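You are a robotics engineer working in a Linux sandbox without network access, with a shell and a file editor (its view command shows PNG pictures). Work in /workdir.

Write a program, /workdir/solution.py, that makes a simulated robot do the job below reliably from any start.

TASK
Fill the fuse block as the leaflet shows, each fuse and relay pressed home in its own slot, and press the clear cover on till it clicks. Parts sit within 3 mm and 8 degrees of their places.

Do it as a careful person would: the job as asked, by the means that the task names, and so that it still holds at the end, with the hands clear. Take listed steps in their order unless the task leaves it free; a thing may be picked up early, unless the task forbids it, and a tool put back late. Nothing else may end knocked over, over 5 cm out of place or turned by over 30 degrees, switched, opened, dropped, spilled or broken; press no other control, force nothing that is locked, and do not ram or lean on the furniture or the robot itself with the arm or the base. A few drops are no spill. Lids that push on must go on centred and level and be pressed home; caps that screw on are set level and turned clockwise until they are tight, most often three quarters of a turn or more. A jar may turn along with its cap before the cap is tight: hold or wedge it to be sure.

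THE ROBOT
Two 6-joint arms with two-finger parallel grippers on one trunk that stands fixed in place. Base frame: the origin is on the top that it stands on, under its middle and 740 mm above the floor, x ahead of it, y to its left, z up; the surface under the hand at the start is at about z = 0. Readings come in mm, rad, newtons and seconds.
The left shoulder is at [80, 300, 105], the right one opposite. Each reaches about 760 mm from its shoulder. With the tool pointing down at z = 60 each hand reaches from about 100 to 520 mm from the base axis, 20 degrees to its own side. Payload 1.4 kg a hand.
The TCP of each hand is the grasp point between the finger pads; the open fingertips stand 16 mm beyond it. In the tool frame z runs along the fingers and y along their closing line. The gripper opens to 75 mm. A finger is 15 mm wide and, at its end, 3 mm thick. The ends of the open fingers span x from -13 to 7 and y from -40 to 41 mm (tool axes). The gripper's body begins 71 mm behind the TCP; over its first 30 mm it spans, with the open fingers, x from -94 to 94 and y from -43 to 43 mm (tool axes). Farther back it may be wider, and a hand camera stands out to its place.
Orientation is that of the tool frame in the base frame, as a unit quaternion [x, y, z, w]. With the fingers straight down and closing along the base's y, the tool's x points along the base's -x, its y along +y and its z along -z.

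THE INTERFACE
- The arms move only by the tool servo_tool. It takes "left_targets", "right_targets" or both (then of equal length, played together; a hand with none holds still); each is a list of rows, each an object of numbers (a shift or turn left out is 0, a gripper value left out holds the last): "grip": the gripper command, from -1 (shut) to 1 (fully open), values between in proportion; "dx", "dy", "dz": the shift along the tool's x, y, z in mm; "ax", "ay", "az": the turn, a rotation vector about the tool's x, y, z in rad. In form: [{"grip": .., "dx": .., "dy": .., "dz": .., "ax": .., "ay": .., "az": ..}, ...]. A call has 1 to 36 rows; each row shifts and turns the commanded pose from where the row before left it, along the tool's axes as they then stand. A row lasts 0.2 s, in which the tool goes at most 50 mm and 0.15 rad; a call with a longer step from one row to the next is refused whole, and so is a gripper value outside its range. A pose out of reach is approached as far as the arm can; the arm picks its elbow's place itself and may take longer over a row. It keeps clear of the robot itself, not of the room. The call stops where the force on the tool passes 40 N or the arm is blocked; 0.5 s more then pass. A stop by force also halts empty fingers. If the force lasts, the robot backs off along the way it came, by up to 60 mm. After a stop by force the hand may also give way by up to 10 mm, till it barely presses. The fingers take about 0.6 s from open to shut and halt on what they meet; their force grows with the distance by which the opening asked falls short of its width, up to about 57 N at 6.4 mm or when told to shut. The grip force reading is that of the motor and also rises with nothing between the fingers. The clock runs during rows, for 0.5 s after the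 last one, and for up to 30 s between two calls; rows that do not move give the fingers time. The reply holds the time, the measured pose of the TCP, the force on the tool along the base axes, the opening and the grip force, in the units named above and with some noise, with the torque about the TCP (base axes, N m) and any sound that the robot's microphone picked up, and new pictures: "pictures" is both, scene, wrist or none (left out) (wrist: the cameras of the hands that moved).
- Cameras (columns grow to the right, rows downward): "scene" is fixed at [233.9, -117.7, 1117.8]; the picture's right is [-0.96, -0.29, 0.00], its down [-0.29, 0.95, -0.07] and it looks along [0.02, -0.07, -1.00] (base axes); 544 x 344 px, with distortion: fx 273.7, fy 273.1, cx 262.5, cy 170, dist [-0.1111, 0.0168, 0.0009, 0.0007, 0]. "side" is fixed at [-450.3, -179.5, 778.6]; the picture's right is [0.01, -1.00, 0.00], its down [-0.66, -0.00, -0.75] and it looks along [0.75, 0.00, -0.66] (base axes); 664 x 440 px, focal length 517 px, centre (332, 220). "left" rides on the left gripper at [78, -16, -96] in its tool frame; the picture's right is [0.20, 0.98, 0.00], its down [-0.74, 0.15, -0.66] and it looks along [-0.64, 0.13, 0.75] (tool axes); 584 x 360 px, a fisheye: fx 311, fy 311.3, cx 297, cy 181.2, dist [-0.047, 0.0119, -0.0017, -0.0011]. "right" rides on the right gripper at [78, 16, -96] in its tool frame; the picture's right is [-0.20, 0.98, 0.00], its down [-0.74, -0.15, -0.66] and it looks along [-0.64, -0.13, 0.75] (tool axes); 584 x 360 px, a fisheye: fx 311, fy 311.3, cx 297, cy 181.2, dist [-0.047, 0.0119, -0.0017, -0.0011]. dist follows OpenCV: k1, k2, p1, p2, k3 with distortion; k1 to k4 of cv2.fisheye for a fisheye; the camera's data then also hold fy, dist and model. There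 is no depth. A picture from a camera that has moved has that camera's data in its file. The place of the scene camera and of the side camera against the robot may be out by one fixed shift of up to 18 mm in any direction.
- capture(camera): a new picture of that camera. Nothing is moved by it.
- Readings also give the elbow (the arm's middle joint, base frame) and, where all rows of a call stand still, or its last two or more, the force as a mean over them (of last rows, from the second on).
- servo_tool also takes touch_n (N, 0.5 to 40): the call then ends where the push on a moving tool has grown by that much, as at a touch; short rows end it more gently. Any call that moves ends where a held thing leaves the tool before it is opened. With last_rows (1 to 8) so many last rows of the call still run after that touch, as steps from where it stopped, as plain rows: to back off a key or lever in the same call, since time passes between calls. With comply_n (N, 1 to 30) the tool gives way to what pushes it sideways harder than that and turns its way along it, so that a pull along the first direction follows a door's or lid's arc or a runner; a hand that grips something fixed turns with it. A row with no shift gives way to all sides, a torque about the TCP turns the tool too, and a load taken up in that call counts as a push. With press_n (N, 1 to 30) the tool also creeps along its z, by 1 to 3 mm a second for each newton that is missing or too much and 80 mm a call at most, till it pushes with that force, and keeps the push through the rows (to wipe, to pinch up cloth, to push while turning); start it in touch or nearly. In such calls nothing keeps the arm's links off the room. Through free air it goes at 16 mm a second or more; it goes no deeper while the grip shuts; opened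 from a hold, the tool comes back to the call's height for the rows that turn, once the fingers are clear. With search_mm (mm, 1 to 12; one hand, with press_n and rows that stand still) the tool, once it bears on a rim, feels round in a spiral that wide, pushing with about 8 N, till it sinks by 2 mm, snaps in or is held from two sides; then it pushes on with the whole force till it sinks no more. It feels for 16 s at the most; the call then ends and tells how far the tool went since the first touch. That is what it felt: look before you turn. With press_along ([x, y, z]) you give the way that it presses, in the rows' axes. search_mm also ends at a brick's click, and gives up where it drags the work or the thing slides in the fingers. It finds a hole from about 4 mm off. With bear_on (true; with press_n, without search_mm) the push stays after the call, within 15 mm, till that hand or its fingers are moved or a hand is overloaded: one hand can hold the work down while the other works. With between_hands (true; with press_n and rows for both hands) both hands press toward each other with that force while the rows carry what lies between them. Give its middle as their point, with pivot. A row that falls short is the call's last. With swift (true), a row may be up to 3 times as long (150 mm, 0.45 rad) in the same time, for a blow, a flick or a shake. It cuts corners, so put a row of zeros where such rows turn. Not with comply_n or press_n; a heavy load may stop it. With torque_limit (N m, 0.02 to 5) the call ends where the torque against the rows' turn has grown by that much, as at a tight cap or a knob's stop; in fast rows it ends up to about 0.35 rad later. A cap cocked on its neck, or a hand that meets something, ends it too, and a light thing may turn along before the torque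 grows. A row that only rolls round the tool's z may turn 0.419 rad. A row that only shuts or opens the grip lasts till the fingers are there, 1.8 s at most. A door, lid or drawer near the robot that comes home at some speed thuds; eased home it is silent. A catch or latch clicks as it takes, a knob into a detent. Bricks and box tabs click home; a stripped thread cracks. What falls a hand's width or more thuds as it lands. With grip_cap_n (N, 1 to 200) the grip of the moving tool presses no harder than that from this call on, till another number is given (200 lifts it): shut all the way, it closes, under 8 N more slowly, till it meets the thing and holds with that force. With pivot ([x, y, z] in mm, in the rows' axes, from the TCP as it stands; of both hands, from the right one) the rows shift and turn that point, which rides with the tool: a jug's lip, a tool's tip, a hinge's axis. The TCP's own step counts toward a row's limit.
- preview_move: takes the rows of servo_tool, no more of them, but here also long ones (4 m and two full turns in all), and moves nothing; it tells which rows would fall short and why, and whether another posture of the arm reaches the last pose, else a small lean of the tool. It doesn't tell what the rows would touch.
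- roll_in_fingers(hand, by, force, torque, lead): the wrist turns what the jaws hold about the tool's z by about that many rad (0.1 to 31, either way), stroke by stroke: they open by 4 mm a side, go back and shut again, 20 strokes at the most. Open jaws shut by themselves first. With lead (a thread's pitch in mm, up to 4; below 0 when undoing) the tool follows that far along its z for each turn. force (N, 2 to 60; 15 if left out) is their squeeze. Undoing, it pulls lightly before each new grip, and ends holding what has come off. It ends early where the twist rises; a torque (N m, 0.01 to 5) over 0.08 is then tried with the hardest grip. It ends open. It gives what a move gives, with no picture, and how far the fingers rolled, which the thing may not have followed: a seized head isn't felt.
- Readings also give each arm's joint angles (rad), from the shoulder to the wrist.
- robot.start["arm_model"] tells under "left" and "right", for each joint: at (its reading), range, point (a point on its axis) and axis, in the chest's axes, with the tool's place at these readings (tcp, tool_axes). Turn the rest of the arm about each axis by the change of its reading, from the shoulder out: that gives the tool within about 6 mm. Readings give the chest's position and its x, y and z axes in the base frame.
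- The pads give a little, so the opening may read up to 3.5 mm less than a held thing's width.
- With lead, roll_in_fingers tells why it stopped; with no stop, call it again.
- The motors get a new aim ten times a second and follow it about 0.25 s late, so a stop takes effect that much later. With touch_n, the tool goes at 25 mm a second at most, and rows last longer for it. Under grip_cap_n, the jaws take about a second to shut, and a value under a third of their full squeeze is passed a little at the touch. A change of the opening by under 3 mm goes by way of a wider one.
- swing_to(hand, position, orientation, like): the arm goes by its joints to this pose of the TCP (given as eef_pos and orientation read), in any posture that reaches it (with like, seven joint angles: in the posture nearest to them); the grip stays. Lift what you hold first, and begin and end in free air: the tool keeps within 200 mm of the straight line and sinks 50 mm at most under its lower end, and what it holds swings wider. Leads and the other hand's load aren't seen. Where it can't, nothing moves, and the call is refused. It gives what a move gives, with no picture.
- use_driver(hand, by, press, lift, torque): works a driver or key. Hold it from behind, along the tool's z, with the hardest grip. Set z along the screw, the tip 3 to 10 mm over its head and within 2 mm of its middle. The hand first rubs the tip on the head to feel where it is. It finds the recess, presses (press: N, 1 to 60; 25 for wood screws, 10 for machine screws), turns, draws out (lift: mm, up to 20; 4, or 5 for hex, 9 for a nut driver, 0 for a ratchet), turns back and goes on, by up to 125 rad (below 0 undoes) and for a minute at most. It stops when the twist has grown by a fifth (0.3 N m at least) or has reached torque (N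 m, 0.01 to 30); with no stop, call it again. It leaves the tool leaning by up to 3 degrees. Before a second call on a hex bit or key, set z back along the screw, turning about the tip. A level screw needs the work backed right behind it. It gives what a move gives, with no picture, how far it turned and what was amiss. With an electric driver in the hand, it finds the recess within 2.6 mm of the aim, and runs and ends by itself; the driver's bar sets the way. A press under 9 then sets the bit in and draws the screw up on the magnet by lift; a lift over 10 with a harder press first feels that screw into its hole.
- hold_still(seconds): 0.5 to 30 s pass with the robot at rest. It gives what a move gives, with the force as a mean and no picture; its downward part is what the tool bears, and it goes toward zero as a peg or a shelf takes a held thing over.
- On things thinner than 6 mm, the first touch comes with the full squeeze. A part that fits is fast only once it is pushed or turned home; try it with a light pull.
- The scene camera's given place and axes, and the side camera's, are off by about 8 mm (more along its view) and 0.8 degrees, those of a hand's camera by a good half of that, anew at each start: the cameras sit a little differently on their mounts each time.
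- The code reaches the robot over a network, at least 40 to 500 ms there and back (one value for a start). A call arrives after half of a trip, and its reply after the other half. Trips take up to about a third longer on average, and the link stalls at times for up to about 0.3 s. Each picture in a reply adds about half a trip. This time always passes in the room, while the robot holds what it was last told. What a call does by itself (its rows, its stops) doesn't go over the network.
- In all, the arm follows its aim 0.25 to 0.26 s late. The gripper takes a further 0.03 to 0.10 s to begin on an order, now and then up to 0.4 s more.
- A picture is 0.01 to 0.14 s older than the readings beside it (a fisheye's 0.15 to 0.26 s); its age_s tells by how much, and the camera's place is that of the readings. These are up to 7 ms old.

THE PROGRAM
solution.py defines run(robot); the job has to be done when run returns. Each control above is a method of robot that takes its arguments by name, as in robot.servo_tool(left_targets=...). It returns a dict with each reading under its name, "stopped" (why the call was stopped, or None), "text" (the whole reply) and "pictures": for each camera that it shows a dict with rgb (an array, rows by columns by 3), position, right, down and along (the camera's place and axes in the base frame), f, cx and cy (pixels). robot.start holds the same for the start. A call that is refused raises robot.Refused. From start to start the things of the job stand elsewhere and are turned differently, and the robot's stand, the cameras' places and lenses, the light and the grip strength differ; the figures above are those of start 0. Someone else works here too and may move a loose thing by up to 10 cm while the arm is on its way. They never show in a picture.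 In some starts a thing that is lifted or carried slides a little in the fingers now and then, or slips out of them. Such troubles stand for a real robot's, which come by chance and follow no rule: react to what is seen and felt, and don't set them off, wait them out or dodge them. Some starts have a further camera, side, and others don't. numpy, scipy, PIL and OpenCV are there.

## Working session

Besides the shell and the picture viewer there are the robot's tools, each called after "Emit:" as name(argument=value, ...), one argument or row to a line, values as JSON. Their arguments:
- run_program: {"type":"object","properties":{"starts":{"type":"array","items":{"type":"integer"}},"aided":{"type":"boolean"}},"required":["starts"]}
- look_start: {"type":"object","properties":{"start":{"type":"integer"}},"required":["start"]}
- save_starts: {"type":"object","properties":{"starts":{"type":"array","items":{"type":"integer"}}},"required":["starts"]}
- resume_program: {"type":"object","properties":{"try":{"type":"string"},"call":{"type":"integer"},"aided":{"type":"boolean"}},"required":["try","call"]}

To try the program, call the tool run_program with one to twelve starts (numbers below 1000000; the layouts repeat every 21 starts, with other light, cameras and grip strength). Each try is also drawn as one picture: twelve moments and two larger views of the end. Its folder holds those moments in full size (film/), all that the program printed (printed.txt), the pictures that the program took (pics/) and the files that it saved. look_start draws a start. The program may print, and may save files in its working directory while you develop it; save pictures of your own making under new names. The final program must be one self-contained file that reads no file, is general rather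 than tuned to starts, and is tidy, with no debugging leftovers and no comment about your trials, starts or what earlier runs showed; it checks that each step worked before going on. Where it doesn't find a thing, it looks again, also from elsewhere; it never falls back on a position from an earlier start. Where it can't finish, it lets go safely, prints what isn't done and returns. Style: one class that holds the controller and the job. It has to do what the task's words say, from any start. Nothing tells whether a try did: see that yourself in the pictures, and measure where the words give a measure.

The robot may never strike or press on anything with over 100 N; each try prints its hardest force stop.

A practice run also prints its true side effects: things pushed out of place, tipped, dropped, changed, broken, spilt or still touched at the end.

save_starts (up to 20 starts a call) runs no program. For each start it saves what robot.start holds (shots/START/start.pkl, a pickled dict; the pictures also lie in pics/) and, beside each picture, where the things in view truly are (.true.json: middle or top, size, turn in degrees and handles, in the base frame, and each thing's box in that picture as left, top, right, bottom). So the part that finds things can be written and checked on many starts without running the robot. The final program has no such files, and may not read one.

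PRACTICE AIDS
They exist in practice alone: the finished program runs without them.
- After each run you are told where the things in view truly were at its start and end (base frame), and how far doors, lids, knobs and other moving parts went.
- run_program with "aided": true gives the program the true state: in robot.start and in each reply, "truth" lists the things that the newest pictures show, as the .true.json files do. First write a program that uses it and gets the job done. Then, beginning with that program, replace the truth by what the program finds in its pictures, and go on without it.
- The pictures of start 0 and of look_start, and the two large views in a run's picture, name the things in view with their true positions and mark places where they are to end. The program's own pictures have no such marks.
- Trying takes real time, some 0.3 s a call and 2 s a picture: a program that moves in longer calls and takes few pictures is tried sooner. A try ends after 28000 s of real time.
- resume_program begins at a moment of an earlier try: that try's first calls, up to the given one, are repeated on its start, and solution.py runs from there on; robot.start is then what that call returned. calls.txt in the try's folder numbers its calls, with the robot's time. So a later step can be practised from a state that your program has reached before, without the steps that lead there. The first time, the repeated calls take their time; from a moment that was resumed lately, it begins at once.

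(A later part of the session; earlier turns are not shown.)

```bash
cd /workdir; wc -l src/*.py; cat build.sh
```

```text
  337 src/a_head.py
  280 src/b_motion.py
  233 src/c_calib.py
   36 src/d_scene.py
  119 src/e_fit.py
  156 src/f_find.py
  222 src/f_parts.py
  183 src/g_plan.py
  168 src/h_hand.py
   32 src/y_job.py
 1766 total
cd /workdir; cat src/[a-z]_*.py > job.py
```

```bash
cd /workdir; cat src/a_head.py src/b_motion.py
```

```text
"""Fills the fuse block as its leaflet shows and presses the clear cover on.

Lengths are in mm and angles in rad; a pose is a 4 x 4 matrix in the base frame.
"""
import re
from itertools import product
from types import SimpleNamespace as Record

import cv2
import numpy as np
from scipy.optimize import least_squares
from scipy.spatial.transform import Rotation

DEG = np.pi / 180
X, Y, Z = np.eye(3)

# The arms: joint ranges and link lengths.
LOWER = np.array([-2.5, -1.535, 0.035, -1.535, -1.535, -2.059])
UPPER = np.array([2.5, 2.059, 3.054, 1.535, 1.535, 2.059])
LINKS = np.array([[0, 0, 0], [20, 0, 0], [0, 0, 264], [-60, 0, 245], [0, 0, 74], [0, 0, 0]], float)
AXES = (2, 1, 1, 1, 0, 2)
WRIST_TO_TCP = np.array([44, 0, 166.3])
BACKLASH = 0.13 * DEG
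SIDEWAYS = np.array([1.2, 0, 0, 0, 1.2, 1.2]) * DEG
STIFFNESS = np.array([80e3, 80e3, 80e3, 10e3, 10e3, 10e3])  # N mm per rad
USUAL_LAG = np.array([-0.4, -0.15, 0.35, -0.2, -0.3, -0.4]) * DEG

# The gripper, in the tool frame.
FULL_OPENING = 75.0
TIP = np.array([1.0, 0, 16])
FINGER_PROFILE = (  # z, x of the back edge, thickness; the front edge is straight
    (16, -4, 3), (10, -8, 4), (4, -13, 5), (-6, -22, 7), (-16, -32, 11), (-26, -43, 15), (-36, -54, 19),
    (-48, -75, 23), (-56, -98, 25), (-70, -98, 25))
FINGER_FRONT, FINGER_WIDTH = 6.5, 15

# The block, in a frame on the middle of its face: x along the rows, y toward the relays.
FACE_Z, LEDGE_Z, PLATE_Z = 44.0, 32.0, 10.0
FACE_SIZE, BODY_SIZE, PLATE_SIZE = (189, 118), (198, 128), (260, 148)
BENCH_LOW, BENCH_HIGH = np.array([-650, -370]), np.array([650, 400])  # a wall stands at its far edge
SEARCH_SIZE, BENCH_SIZE, CELL = (1080, 560), (1260, 720), 3
LEAFLET_SIZE, LEAN = (420, 297), 27 * DEG
PLAN = (  # the leaflet's steps in order: kind, colour and place of each part
    ("small", "red", -70, -41), ("small", "blue", -35, -41), ("small", "yellow", 0, -41),
    ("small", "blue", 35, -41), ("small", "red", 70, -41),
    ("maxi", "green", -58, -10), ("maxi", "orange", 0, -10), ("maxi", "green", 58, -10),
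    ("relay", "white", -58, 35), ("relay", "grey", 0, 35), ("relay", "grey", 58, 35))
SOCKETS = {  # printed pad, and its slots as x, y, width, depth
    "small": ((23.4, 9.6), ((-4.67, 0, 5.8, 1.4), (4.67, 0, 5.8, 1.4))),
    "maxi": ((33.2, 13.3), ((-8.2, 0, 8.5, 1.4), (8.2, 0, 8.5, 1.4))),
    "relay": ((32, 32), ((0, 8.5, 6.7, 1.4), (0, -8.35, 1.4, 6.7), (-8.4, 0, 1.4, 6.7), (8.4, 0, 1.4, 6.7)))}
MAP_SCALE, MAP_SIZE = 3, (220, 150)
MAT = np.array([81.0, 115, 93])

# The parts, in a frame under the middle of the body: x along the width, z toward the top.
# The cover's handle counts as its body.
BODIES = {"small": (19.1, 5.1, 12.4), "maxi": (29.2, 8.9, 21.6), "relay": (28, 28, 27), "cover": (60, 14, 18)}
BLADE_LENGTHS = {"small": 6.6, "maxi": 12.7, "relay": 11, "cover": 12}
LID = (197, 127, 48)
STRIPE = np.linspace((-9, -10.5, 27), (9, -10.5, 27), 10)
PRESSES = (12, 20, 28, 36)
CATCHES = {"snap", "click"}
PECKS = ((0, 0), (0, 2.2), (0, -2.2), (0, 0), (0, 4.4), (0, -4.4))
HOLDERS = ((200, 92, 18), (200, 56, 18))
HUES = {"red": 2, "orange": 23, "yellow": 46, "green": 136, "blue": 219}


def turn(vector):
    """The rotation matrix of a rotation vector."""
    return cv2.Rodrigues(np.asarray(vector, float))[0]


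def turn_vector(matrix):
    return Rotation.from_matrix(matrix[:3, :3]).as_rotvec()


def pose(place=(0, 0, 0), axes=None):
    result = np.eye(4)
    result[:3, 3] = place
    if axes is not None:
        result[:3, :3] = axes
    return result


def nudge(values):
    """The pose of a shift and a rotation vector."""
    return pose(values[:3], turn(values[3:6]))


def difference(a, b):
    """Shift and rotation vector that lead from pose a to pose b, in the axes of a."""
    step = inverse(a) @ b
    return np.r_[step[:3, 3], turn_vector(step)]


def inverse(frame):
    return pose(-frame[:3, 3] @ frame[:3, :3], frame[:3, :3].T)


def apply(frame, points):
    return np.asarray(points, float) @ frame[:3, :3].T + frame[:3, 3]


def shifted(frame, shift):
    return pose(frame[:3, 3] + shift, frame[:3, :3])


def turned(frame, axes, middle):
    """A frame turned in its own axes about one of its points."""
    return frame @ pose(middle - axes @ middle, axes)


def unit(vector):
    return vector / np.maximum(np.linalg.norm(vector, axis=-1, keepdims=True), 1e-9)


def heading(vector):
    return np.arctan2(vector[1], vector[0])


def downward(yaw, pitch=0.0, roll=0.0):
    """Tool axes with the fingers down, the camera looking along yaw and the tips pitched that way."""
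    return turn(Z * yaw) @ turn(-Y * pitch) @ turn(X * roll) @ np.diag([-1.0, 1, -1])


def chain(stand, joints):
    """The frames of the six joints and of the tool."""
    frames, place, axes = [], stand[:3, 3], stand[:3, :3]
    for link, axis, angle in zip(LINKS, AXES, joints):
        place = place + axes @ link
        axes = axes @ turn(np.eye(3)[axis] * angle)
        frames.append(pose(place, axes))
    return frames + [pose(place + axes @ WRIST_TO_TCP, axes)]


def sag(joints):
    """How far the joints give under the arm's own weight."""
    upper, fore, hand = np.cumsum(joints[1:4])
    wrist = np.sin(hand) * (0.83 + 0.52 * np.cos(joints[4]))
    elbow = wrist + 4.4 * np.sin(fore) - 1.4 * np.cos(fore)
    shoulder = elbow + 7.8 * np.sin(upper)
    return DEG * np.array([0, 0.05 * shoulder, 0.1 * elbow, 0.35 * wrist, 0.31 * np.sin(joints[4]) * np.cos(hand), 0])


def solve_joints(stand, tool):
    """The joint angles that put the tool at a pose, or None where it is too far."""
    tool = inverse(stand) @ tool
    wrist = apply(tool, -WRIST_TO_TCP)
    swing = heading(wrist)
    local = turn(-Z * swing) @ tool[:3, :3]
    pitch = np.arctan2(local[0, 2], local[2, 2]) % (2 * np.pi)
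    out = np.hypot(wrist[0], wrist[1]) - LINKS[1, 0] - LINKS[4, 2] * np.sin(pitch)
    up = wrist[2] - LINKS[4, 2] * np.cos(pitch)
    upper, fore = LINKS[2, 2], np.linalg.norm(LINKS[3])
    cosine = (out ** 2 + up ** 2 - upper ** 2 - fore ** 2) / (2 * upper * fore)
    if abs(cosine) > 1:
        return None
    bend = np.arccos(cosine)
    shoulder = np.arctan2(out, up) - np.arctan2(fore * np.sin(bend), upper + fore * cosine)
    elbow = bend + np.arctan2(-LINKS[3, 0], LINKS[3, 2])
    return np.array([swing, shoulder, elbow, pitch - shoulder - elbow,
                     -np.arcsin(np.clip(local[1, 2], -1, 1)), np.arctan2(local[1, 0], local[1, 1])])


def slopes(function, values, step=1e-4):
    """The Jacobian of a function, by differences."""
    here = function(values)
    return np.stack([(function(values + step * e) - here) / step for e in np.eye(len(values))], -1)


def project(view, points, camera=None):
    """The pixels at which a view shows points."""
    camera = view.pose if camera is None else camera
    local = (np.asarray(points, float) - camera[:3, 3]) @ camera[:3, :3]
    x, y, z, k = local[..., 0], local[..., 1], local[..., 2], view.dist
    if view.fisheye:
        radius = np.hypot(x, y) + 1e-9
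        angle = np.minimum(np.arctan2(radius, z), 1.5)
        square = angle * angle
        scale = angle * (1 + square * (k[0] + square * (k[1] + square * (k[2] + square * k[3])))) / radius
        a, b = x * scale, y * scale
    else:
        a, b = x / np.maximum(z, 1), y / np.maximum(z, 1)
        square = np.minimum(a * a + b * b, 2.5)
        scale = 1 + square * (k[0] + square * (k[1] + square * k[4]))
        a, b = (a * scale + 2 * k[2] * a * b + k[3] * (square + 2 * a * a),
                b * scale + 2 * k[3] * a * b + k[2] * (square + 2 * b * b))
    return np.stack([a, b], -1) * view.focal + view.centre


def rays(view, pixels):
    """The directions in which a view sees pixels."""
    flat = (np.asarray(pixels, float) - view.centre) / view.focal
    bent = np.linalg.norm(flat, axis=-1) + 1e-9
    true, k = bent, view.dist
    for _ in range(10):
        square = true * true
        true = bent / (1 + square * (k[0] + square * (k[1] + square * (k[2] + square * k[3]) * view.fisheye)))
    angle = true if view.fisheye else np.arctan(true)
    local = np.concatenate([flat * (np.sin(angle) / bent)[..., None], np.cos(angle)[..., None]], -1)
    return local @ view.pose[:3, :3].T


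def on_level(view, pixels, height):
    """Where the rays through pixels meet a level plane."""
    way, eye = rays(view, pixels), view.pose[:3, 3]
    return eye + way * ((height - eye[2]) / np.minimum(way[..., 2], -1e-3))[..., None]


def sample(image, pixels, outside=0.0):
    """An image's values at fractional pixels."""
    flat = np.asarray(pixels, np.float32).reshape(-1, 2)
    spots = np.resize(flat, (len(flat) // 256 + 1, 256, 2))
    values = cv2.remap(image, spots, None, cv2.INTER_LINEAR, borderValue=(outside,) * 4)
    return values.reshape((-1,) + image.shape[2:])[:len(flat)].reshape(np.shape(pixels)[:-1] + image.shape[2:])


def grid(size, scale):
    """The points of a level raster around the origin; rows run along y and columns along x."""
    x, y = ((np.arange(round(s * scale)) + 0.5) / scale - s / 2 for s in size)
    return np.stack(np.broadcast_arrays(x[None], y[:, None], 0.0), -1)


def best_match(image, template):
    """Score and fractional offset from the image's middle at which a template fits best."""
    scores = np.nan_to_num(cv2.matchTemplate(image, template, cv2.TM_CCOEFF_NORMED))
    _, score, _, (column, row) = cv2.minMaxLoc(scores)
    offset = np.array([column, row]) - (np.array(scores.shape[::-1]) - 1) / 2
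    for axis, (line, at) in enumerate(((scores[row], column), (scores[:, column], row))):
        if not 0 < at < len(line) - 1:
            return 0.0, offset
        offset[axis] += (line[at - 1] - line[at + 1]) / min(2 * (line[at - 1] - 2 * line[at] + line[at + 1]), -1e-9)
    return score, offset


def corners(low, high):
    return np.array(list(product(*zip(low, high))), float)


def box(size, foot=(0, 0, 0)):
    """The two corners of a box that stands on a point."""
    return np.array([(-0.5, -0.5, 0), (0.5, 0.5, 1)]) * size + foot


def solid(frame, low, high):
    """An obstacle: the box between two corners in a frame."""
    low, high = np.array(low, float), np.array(high, float)
    return inverse(frame @ pose((low + high) / 2)), (high - low) / 2


def distance_to_solids(points, solids):
    result = np.full(len(points), np.inf)
    for to_box, half in solids:
        beyond = np.abs(apply(to_box, points)) - half
        result = np.minimum(result, np.linalg.norm(np.maximum(beyond, 0), axis=1) + np.minimum(beyond.max(1), 0))
    return result


def distance_to_rod(points, start, end):
    along = np.clip((points - start) @ (end - start) / ((end - start) @ (end - start)), 0, 1)
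    return np.linalg.norm(points - start - along[:, None] * (end - start), axis=1)


def make_shape(boxes, spacing=1.5):
    """A thing made of boxes, the first being its body, with points along their edges."""
    boxes, edges = np.array(boxes, float), []
    for index, (low, high) in enumerate(boxes):
        for along, first, second in product(range(3), (0, 1), (0, 1)):
            length = high[along] - low[along] - 2.4
            for place in np.linspace(1.2, 1.2 + length, 2 + int(length / spacing)) if length > 0 else ():
                a, b = (along + 1) % 3, (along + 2) % 3
                point = low + np.eye(3)[along] * place
                point[a], point[b] = boxes[index, first, a], boxes[index, second, b]
                edges.append((point, np.eye(3)[along], np.eye(3)[a] * (2 * first - 1), np.eye(3)[b] * (2 * second - 1),
                              np.full(3, index)))
    points, ways, first, second, index = np.array(edges).transpose(1, 0, 2)
    keep = (index[:, 0] == 0) | (points[:, 2] != 0)
    return Record(boxes=boxes, points=points[keep], ways=ways[keep], faces=np.stack([first, second], 1)[keep],
                  on_body=index[keep, 0] == 0, middle=boxes[0].mean(0), size=np.ptp(boxes[0], axis=0),
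                  corners=np.vstack([corners(*box) for box in boxes]))


def part_shape(kind):
    if kind == "cover":
        return make_shape([box(BODIES[kind]), box(LID, (0, 0, -LID[2]))])
    length = BLADE_LENGTHS[kind]
    return make_shape([box(BODIES[kind])] + [box((wide - 0.6, deep - 0.6, length), (x, y, -length))
                                             for x, y, wide, deep in SOCKETS[kind][1]])


def hidden_by(boxes, points, eye):
    """Which points lie behind one of the boxes, seen from the eye."""
    way = eye - points
    way = np.where(np.abs(way) < 1e-6, 1e-6, way)[:, None]
    low, high = (boxes[:, 0] + 0.05 - points[:, None]) / way, (boxes[:, 1] - 0.05 - points[:, None]) / way
    return (np.maximum(np.minimum(low, high).max(-1), 0) < np.minimum(np.maximum(low, high).min(-1), 1)).any(-1)


def ramp(values, low, high):
    return np.clip((values - low) / (high - low), 0, 1)


def slant(frame):
    """How far a tool's fingers are from pointing straight down."""
    return np.arccos(np.clip(-frame[2, 2], -1, 1))


def box_orientations(step=10 * DEG):
    """Axes in which a box can lie, evenly spread: first those flat on a face, then all others."""
    flat = [turn(Z * yaw) @ turn(axis * np.pi / 2) for axis in (0 * X, X, Y) for yaw in np.arange(0, np.pi, step / 2)]
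    spread = Rotation.random(round(8 * np.pi ** 2 / step ** 3), random_state=0)
    return np.vstack([flat, spread[np.abs(spread.as_quat()).argmax(1) == 3].as_matrix()]), len(flat)


def finger_edges():
    """Points along the edges of one finger, with its pad at y = 0."""
    z, back, thickness = np.array(FINGER_PROFILE[::-1], float).T
    levels = np.r_[np.arange(16, -14, -3), np.arange(-14, -48, -4), -48, -50, -52, -54, -56, -70]
    backs, thick = np.minimum(np.interp(levels, z, back), -FINGER_WIDTH / 2), np.interp(levels, z, thickness)
    points = [np.c_[backs, share * thick, levels] for share in (0, 0.5, 1)]
    points += [np.c_[np.full(len(levels), FINGER_FRONT), share * thick, levels] for share in (0, 1)]
    return np.vstack(points + [TIP, TIP + thick[0] * Y])


FINGER = finger_edges()
FINGER_END = FINGER[FINGER[:, 2] > 3] * (1, 0, 1)
ORIENTATIONS, FLAT_COUNT = box_orientations()
SHAPES = {kind: part_shape(kind) for kind in BODIES}
BARE_BODIES = {kind: make_shape([box(size)]) for kind, size in BODIES.items()}
RIM = np.vstack([np.linspace((-0.3, 0.5, 0), (0.3, 0.5, 0), 4) @ turn(Z * quarter * np.pi / 2) for quarter in range(4)])
FLIPS = [np.eye(3), turn(X * np.pi)]
CUBE_TURNS = FLIPS + [turn(sign * axis * np.pi / 2) for axis in (X, Y) for sign in (1, -1)]


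class Setback(Exception):
    """A step did not work."""


class FuseBlockJob:
    """The controller of both arms, and the job that they do."""

    def __init__(self, robot):
        self.robot = robot
        self.reply = robot.start
        self.random = np.random.default_rng(0)
        self.arms = [self.make_arm(name, sign) for name, sign in (("right", 1), ("left", -1))]
        self.worker = self.helper = self.busy = None
        self.block = self.leaflet = self.cover = None
        self.holders, self.parts, self.heard = [], [], []
        self.face, self.face_patches = self.draw_face()

    # ---- The arms' state ----

    def make_arm(self, name, sign):
        model = self.reply["arm_model"][name]
        base = np.array([*np.round(model["point"][0][:2], -1), round(self.reply["chest position"][2])])
        arm = Record(name=name, sign=sign, base=base, stand=pose(base), offsets=np.zeros(6), mount_error=np.zeros(6),
                     stand_error=np.zeros(5), lag=USUAL_LAG.copy(), opening=FULL_OPENING, load=np.zeros((0, 3)),
                     sightings=[], calibrated=False, adrift=False, parked=np.array([-sign * 1.95, -0.4, 1.7, 1.3, 0, 0]))
        arm.command, arm.joints = self.read_joints(arm), self.read_joints(arm)
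        arm.mount = inverse(self.nominal(arm, arm.command)) @ self.make_view(self.reply["pictures"][name]).pose
        return arm

    def read_joints(self, arm):
        """The joint readings, with both arms counted alike and sharpened by the finer reading of the TCP."""
        read = self.reply[arm.name + "_joint angles"]
        joints = np.array([arm.sign * read[0], read[1], read[3], read[4],
                           arm.sign * (read[5] - np.pi / 2), arm.sign * read[6]])
        lever = slopes(lambda values: self.nominal(arm, values)[:3, 3], joints)
        missing = self.reply[arm.name + "_eef_pos"] - self.nominal(arm, joints)[:3, 3]
        return joints + lever.T @ np.linalg.solve(lever @ lever.T + 1e4 * np.eye(3), missing)

    def take_reply(self, arm, reply, path=()):
        """Notes where the joints are now; the first one trails its motor on the side that it came from."""
        self.reply = reply
        self.heard += re.findall(r"\w+", " ".join(re.findall(r"heard:(.*)", reply["text"])))
        read, swing = self.read_joints(arm), arm.joints[0]
        for angle in [joints[0] for joints in path if abs(joints[0] - read[0]) > 0.015] + [read[0]]:
            swing = np.clip(swing, angle - BACKLASH, angle + BACKLASH)
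        arm.joints = np.r_[swing, read[1:]]

    @staticmethod
    def nominal(arm, joints):
        """The pose of the tool as the robot itself reckons it."""
        return chain(pose(arm.base), joints)[-1]

    @staticmethod
    def frames(arm, joints):
        return chain(arm.stand, joints + arm.offsets + sag(joints))

    def tool(self, arm, joints=None):
        """The true pose of the tool."""
        return self.frames(arm, arm.joints if joints is None else joints)[-1]

    def camera(self, arm, joints=None):
        return self.tool(arm, joints) @ arm.mount @ nudge(arm.mount_error)

    @staticmethod
    def joints_for(arm, tool, spare=0.04):
        """The joint readings at which the tool truly has a pose, or None if it is out of reach."""
        joints = solve_joints(arm.stand, tool)
        if joints is None:
            return None
        joints = joints - arm.offsets
        joints = joints - sag(joints)
        inside = (joints > LOWER + spare).all() and (joints < UPPER - spare).all() and joints[2] > 0.45
        return joints if inside else None

    def posture(self, arm, tool):
        joints = self.joints_for(arm, tool, 0.0)
        if joints is None:
            raise Setback("a pose is out of reach")
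        return joints

    def width(self, arm):
        return self.reply[arm.name + "_width"]

    # ---- Keeping clear ----

    @staticmethod
    def hand_points(arm, opening):
        """Points on the outside of the gripper and its camera, in the tool frame."""
        finger = FINGER + opening / 2 * Y
        body = [(x, y, z) for x in np.linspace(-92, 8, 5) for y in np.linspace(-43, 43, 7) for z in (-68, -95)]
        stalk = np.linspace((-10, 0, -105), arm.mount[:3, 3], 5)
        housing = apply(arm.mount, corners((-13, -13, -22), (13, 13, 3)))
        return np.vstack([finger, finger * (1, -1, 1), body, stalk, housing])

    @staticmethod
    def link_balls(frames):
        """Balls that hold the arm's links, from the elbow to the gripper's motor: middles and radii."""
        forearm = apply(frames[2], np.linspace((-60, 0, 0), (-60, 0, 245), 6))
        wrist = np.vstack([frames[3][:3, 3], apply(frames[3], [(-45, 0, 74), (0, 0, 74)]),
                           apply(frames[5], [(0, 0, 30), (0, 0, 60)])])
        return np.vstack([forearm, wrist]), np.r_[np.full(6, 42), 42, 38, 38, 32, 32]

    def gaps(self, arm, joints, solids, hand):
        """How far each point of the arm stays from the solids and from the rest of the robot."""
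        frames = self.frames(arm, joints)
        balls, radii = self.link_balls(frames)
        points = np.vstack([apply(frames[-1], hand), balls])
        radii = np.r_[np.zeros(len(hand)), radii]
        gaps = distance_to_solids(points, solids)
        gaps = np.minimum(gaps, distance_to_rod(points, 0 * Z, 1200 * Z) - 40)
        gaps = np.minimum(gaps, distance_to_rod(points, 0 * Z, 60 * Z) - 52)
        for other in self.arms:
            post = distance_to_rod(points, other.base * (1, 1, 0), other.base) - 48
            if other is arm:
                post = np.minimum(post, distance_to_rod(points, frames[1][:3, 3], frames[2][:3, 3]) - 38)
                post[len(hand):len(hand) + 7] = np.inf
            else:
                theirs = self.frames(other, other.command if arm is self.busy else other.parked)
                spine = [frame[:3, 3] for frame in theirs[1:4]] + [apply(theirs[-1], (0, 0, -50))]
                for start, end, radius in zip(spine, spine[1:], (50, 80, 115)):
                    post = np.minimum(post, distance_to_rod(points, start, end) - radius)
            gaps = np.minimum(gaps, post)
        return gaps - radii

    def room(self, arm, joints, solids, hand):
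        return self.gaps(arm, joints, solids, hand).min()

    def furniture(self):
        """The solids that the arm passes over on its way, taken tall enough for any part on them."""
        solids = [solid(pose(), (-2000, -2000, -100), (2000, 2000, 40 if self.cover else 60))]
        solids.append(solid(self.block, (-100, -65, -FACE_Z), (100, 65, 30)))
        if self.cover and not self.cover.carried:
            solids.append(solid(self.cover.frame, (-105, -70, -LID[2]), (105, 70, 20)))
        return solids + self.backdrop()

    def backdrop(self):
        """The solids of the leaflet and of the wall behind it."""
        board = self.leaflet @ pose(axes=turn(-X * LEAN))
        return [solid(board, (-220, -2, -10), (220, 175, 305)),
                solid(self.block, (-2000, BENCH_HIGH[1], -100), (2000, 900, 2000))]

    # ---- Moving ----

    def send(self, arm, path, still=0, **options):
        """Plays joint readings as rows of the tool, in as many calls as it takes; False if it was stopped."""
        frames = [self.nominal(arm, joints) for joints in [arm.command] + list(path)]
        rows = [dict(zip(("dx", "dy", "dz", "ax", "ay", "az"), map(float, difference(a, b))))
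                for a, b in zip(frames, frames[1:])] + [{"dx": 0.0} for _ in range(still)]
        rows[0]["grip"] = 2 * arm.opening / FULL_OPENING - 1
        pictures = options.pop("pictures", "none")
        for first in range(0, len(rows), 36):
            last = first + 36 >= len(rows)
            reply = self.robot.servo_tool(**{arm.name + "_targets": rows[first:first + 36]},
                                          pictures=pictures if last else "none", **options)
            self.take_reply(arm, reply, path[first:first + 36])
            if reply["stopped"]:
                arm.command, arm.adrift = arm.joints, True
                return False
        if len(path):
            arm.command = path[-1]
        return True

    def in_steps(self, arm, start, goal, stride=30.0, twist=0.13):
        """The joint readings on the straight way between two postures, a row apart."""
        count = 1
        while True:
            path = np.linspace(start, goal, count + 1)
            frames = [self.nominal(arm, joints) for joints in path]
            steps = np.array([difference(a, b) for a, b in zip(frames, frames[1:])])
            excess = max(np.linalg.norm(steps[:, :3], axis=1).max() / stride,
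                         np.linalg.norm(steps[:, 3:], axis=1).max() / twist)
            if excess <= 1:
                return list(path[1:])
            count = int(count * excess) + 1

    def way_out(self, arm, joints, solids, hand, margin):
        """Postures that lead away from all that is near, until the arm is a margin clear; None if it is hemmed in."""
        def crowding(values):
            return np.log(np.exp(-self.gaps(arm, values, solids, hand) / 6).sum(keepdims=True))

        stops = [joints]
        while self.room(arm, stops[-1], solids, hand) < margin:
            if len(stops) > 20:
                return None
            step = -0.05 * unit(slopes(crowding, stops[-1], 0.01)[0] * (1, 1, 1, 1, 0.5, 0.5))
            stops.append(np.clip(stops[-1] + step, LOWER + 0.02, UPPER - 0.02))
        return stops

    def route(self, arm, goal, margin):
        """Postures that lead to the goal in free air, or None: straight, over a rise, or along random trees."""
        solids = self.furniture()
        hand = np.vstack([self.hand_points(arm, max(arm.opening, self.width(arm))), arm.load])
        first, last = (self.way_out(arm, joints, solids, hand, margin + 4) for joints in (arm.command, goal))
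        if first is None or last is None:
            return None

        def free(start, end):
            between = self.random.permutation(np.linspace(start, end, 2 + int(np.abs(end - start).max() / 0.04)))
            return all(self.room(arm, joints, solids, hand) >= margin for joints in between)

        def raised(joints):
            return np.clip(joints + (0, -0.14, 0, 0.04, 0, 0), LOWER + 0.05, UPPER - 0.05)

        start, end = first.pop(), last.pop()
        for stops in ([start, end], [start, raised((start + end) / 2), end], [start, raised(start), raised(end), end]):
            if all(free(a, b) for a, b in zip(stops, stops[1:])):
                return first + stops + last[::-1]
        trees = ([[start]], [[end]])
        for attempt in range(600):
            tree, other = trees[attempt % 2], trees[1 - attempt % 2]
            aim = self.random.uniform((-2.4, -1.0, 0.6, 0.2, -0.9, -1.9), (2.4, 0.8, 2.5, 1.5, 0.9, 1.9))
            branch = min(tree, key=lambda stops: np.linalg.norm((stops[-1] - aim)[:5]))
            new = branch[-1] + unit(aim - branch[-1]) * self.random.uniform(0.15, 0.7)
            if not (LOWER < new).all() or not (new < UPPER).all() or not free(branch[-1], new):
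                continue
            tree.append(branch + [new])
            meeting = min(other, key=lambda stops: np.linalg.norm((stops[-1] - new)[:5]))
            if free(new, meeting[-1]):
                stops = (tree[-1] + meeting[::-1])[::1 - 2 * (attempt % 2)]
                first.append(stops.pop(0))
                while stops:
                    stops = stops[next((i for i in range(len(stops) - 1, 0, -1) if free(first[-1], stops[i])), 0):]
                    first.append(stops.pop(0))
                return first + last[::-1]
        return None

    def restate_command(self, arm):
        """Sets the commanded pose anew, since a stop leaves it unknown by some millimetres."""
        tool = self.nominal(arm, arm.command)
        try:
            self.take_reply(arm, self.robot.swing_to(
                hand=arm.name, position=tool[:3, 3].tolist(), orientation=Rotation.from_matrix(tool[:3, :3]).as_quat().tolist(),
                like=[float(angle) for angle in self.reply[arm.name + "_joint angles"]]))
            arm.adrift = False
        except self.robot.Refused:
            pass

    def travel(self, arm, goal, **options):
        """Takes the arm through free air to a posture."""
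        if arm.adrift:
            self.restate_command(arm)
        stops = self.route(arm, goal, 35) or self.route(arm, goal, 20) or self.route(arm, goal, 8)
        if stops is None:
            raise Setback("there is no clear way")
        path = [joints for a, b in zip(stops, stops[1:]) for joints in self.in_steps(arm, a, b)]
        if not self.send(arm, path, **options):
            raise Setback("the arm was stopped on its way")

    def glide(self, arm, goal, stride=15.0, lag=False, **options):
        """Takes the tool in a straight line to a pose, aiming off by its lag if asked; False if it was stopped."""
        start = self.tool(arm, arm.command)
        step = difference(start, self.tool(arm, self.posture(arm, goal) + arm.lag) if lag else goal)
        count = int(max(np.linalg.norm(step[:3]) / stride, np.linalg.norm(step[3:]) / 0.1)) + 1
        return self.send(arm, [self.posture(arm, start @ nudge(step * (i + 1) / count)) for i in range(count)], **options)

    def move_by(self, arm, shift, stride=4.0, **options):
        """Shifts the commanded pose in a straight line; False if the arm was stopped."""
        return self.glide(arm, shifted(self.tool(arm, arm.command), shift), stride, **options)

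    def set_opening(self, arm, opening, **options):
        arm.opening = float(np.clip(opening, 0, FULL_OPENING))
        self.send(arm, [], still=2, **options)

    def close_on(self, arm, width):
        """Shuts a hand in stages, so that it does not flick a light thing."""
        rows = [{"grip": 2 * max(opening, 0) / FULL_OPENING - 1} for opening in (width + 1.5, width - 2, 0)]
        arm.opening = 0.0
        self.take_reply(arm, self.robot.servo_tool(**{arm.name + "_targets": rows}))

    def settle(self, arm, goal, tolerance, tries=3):
        """Brings the tool to a pose by the same short way down, again and again, aiming off by what it missed."""
        target, near, above = (self.posture(arm, shifted(goal, height * Z)) for height in (0, 7, 14))
        for attempt in range(tries):
            path = self.in_steps(arm, arm.command, near + arm.lag, 15) if attempt else []
            path += self.in_steps(arm, (path or [arm.command])[-1], above + SIDEWAYS + arm.lag, 15)
            path += list(np.array([(above + SIDEWAYS + near) / 2, near, (near + target) / 2, target]) + arm.lag)
            if not self.send(arm, path, still=1):
                raise Setback("the arm was stopped on its way")
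            miss = apply(self.tool(arm), TIP) - apply(goal, TIP)
            self.trace('miss', miss)
            if np.linalg.norm(miss * (1, 1, 0.5)) < tolerance * (1 + 0.3 * attempt):
                return
            arm.lag = np.clip(arm.lag + (0.8 if attempt == 0 else 0.5) * (target - arm.joints), -0.04, 0.04)
```

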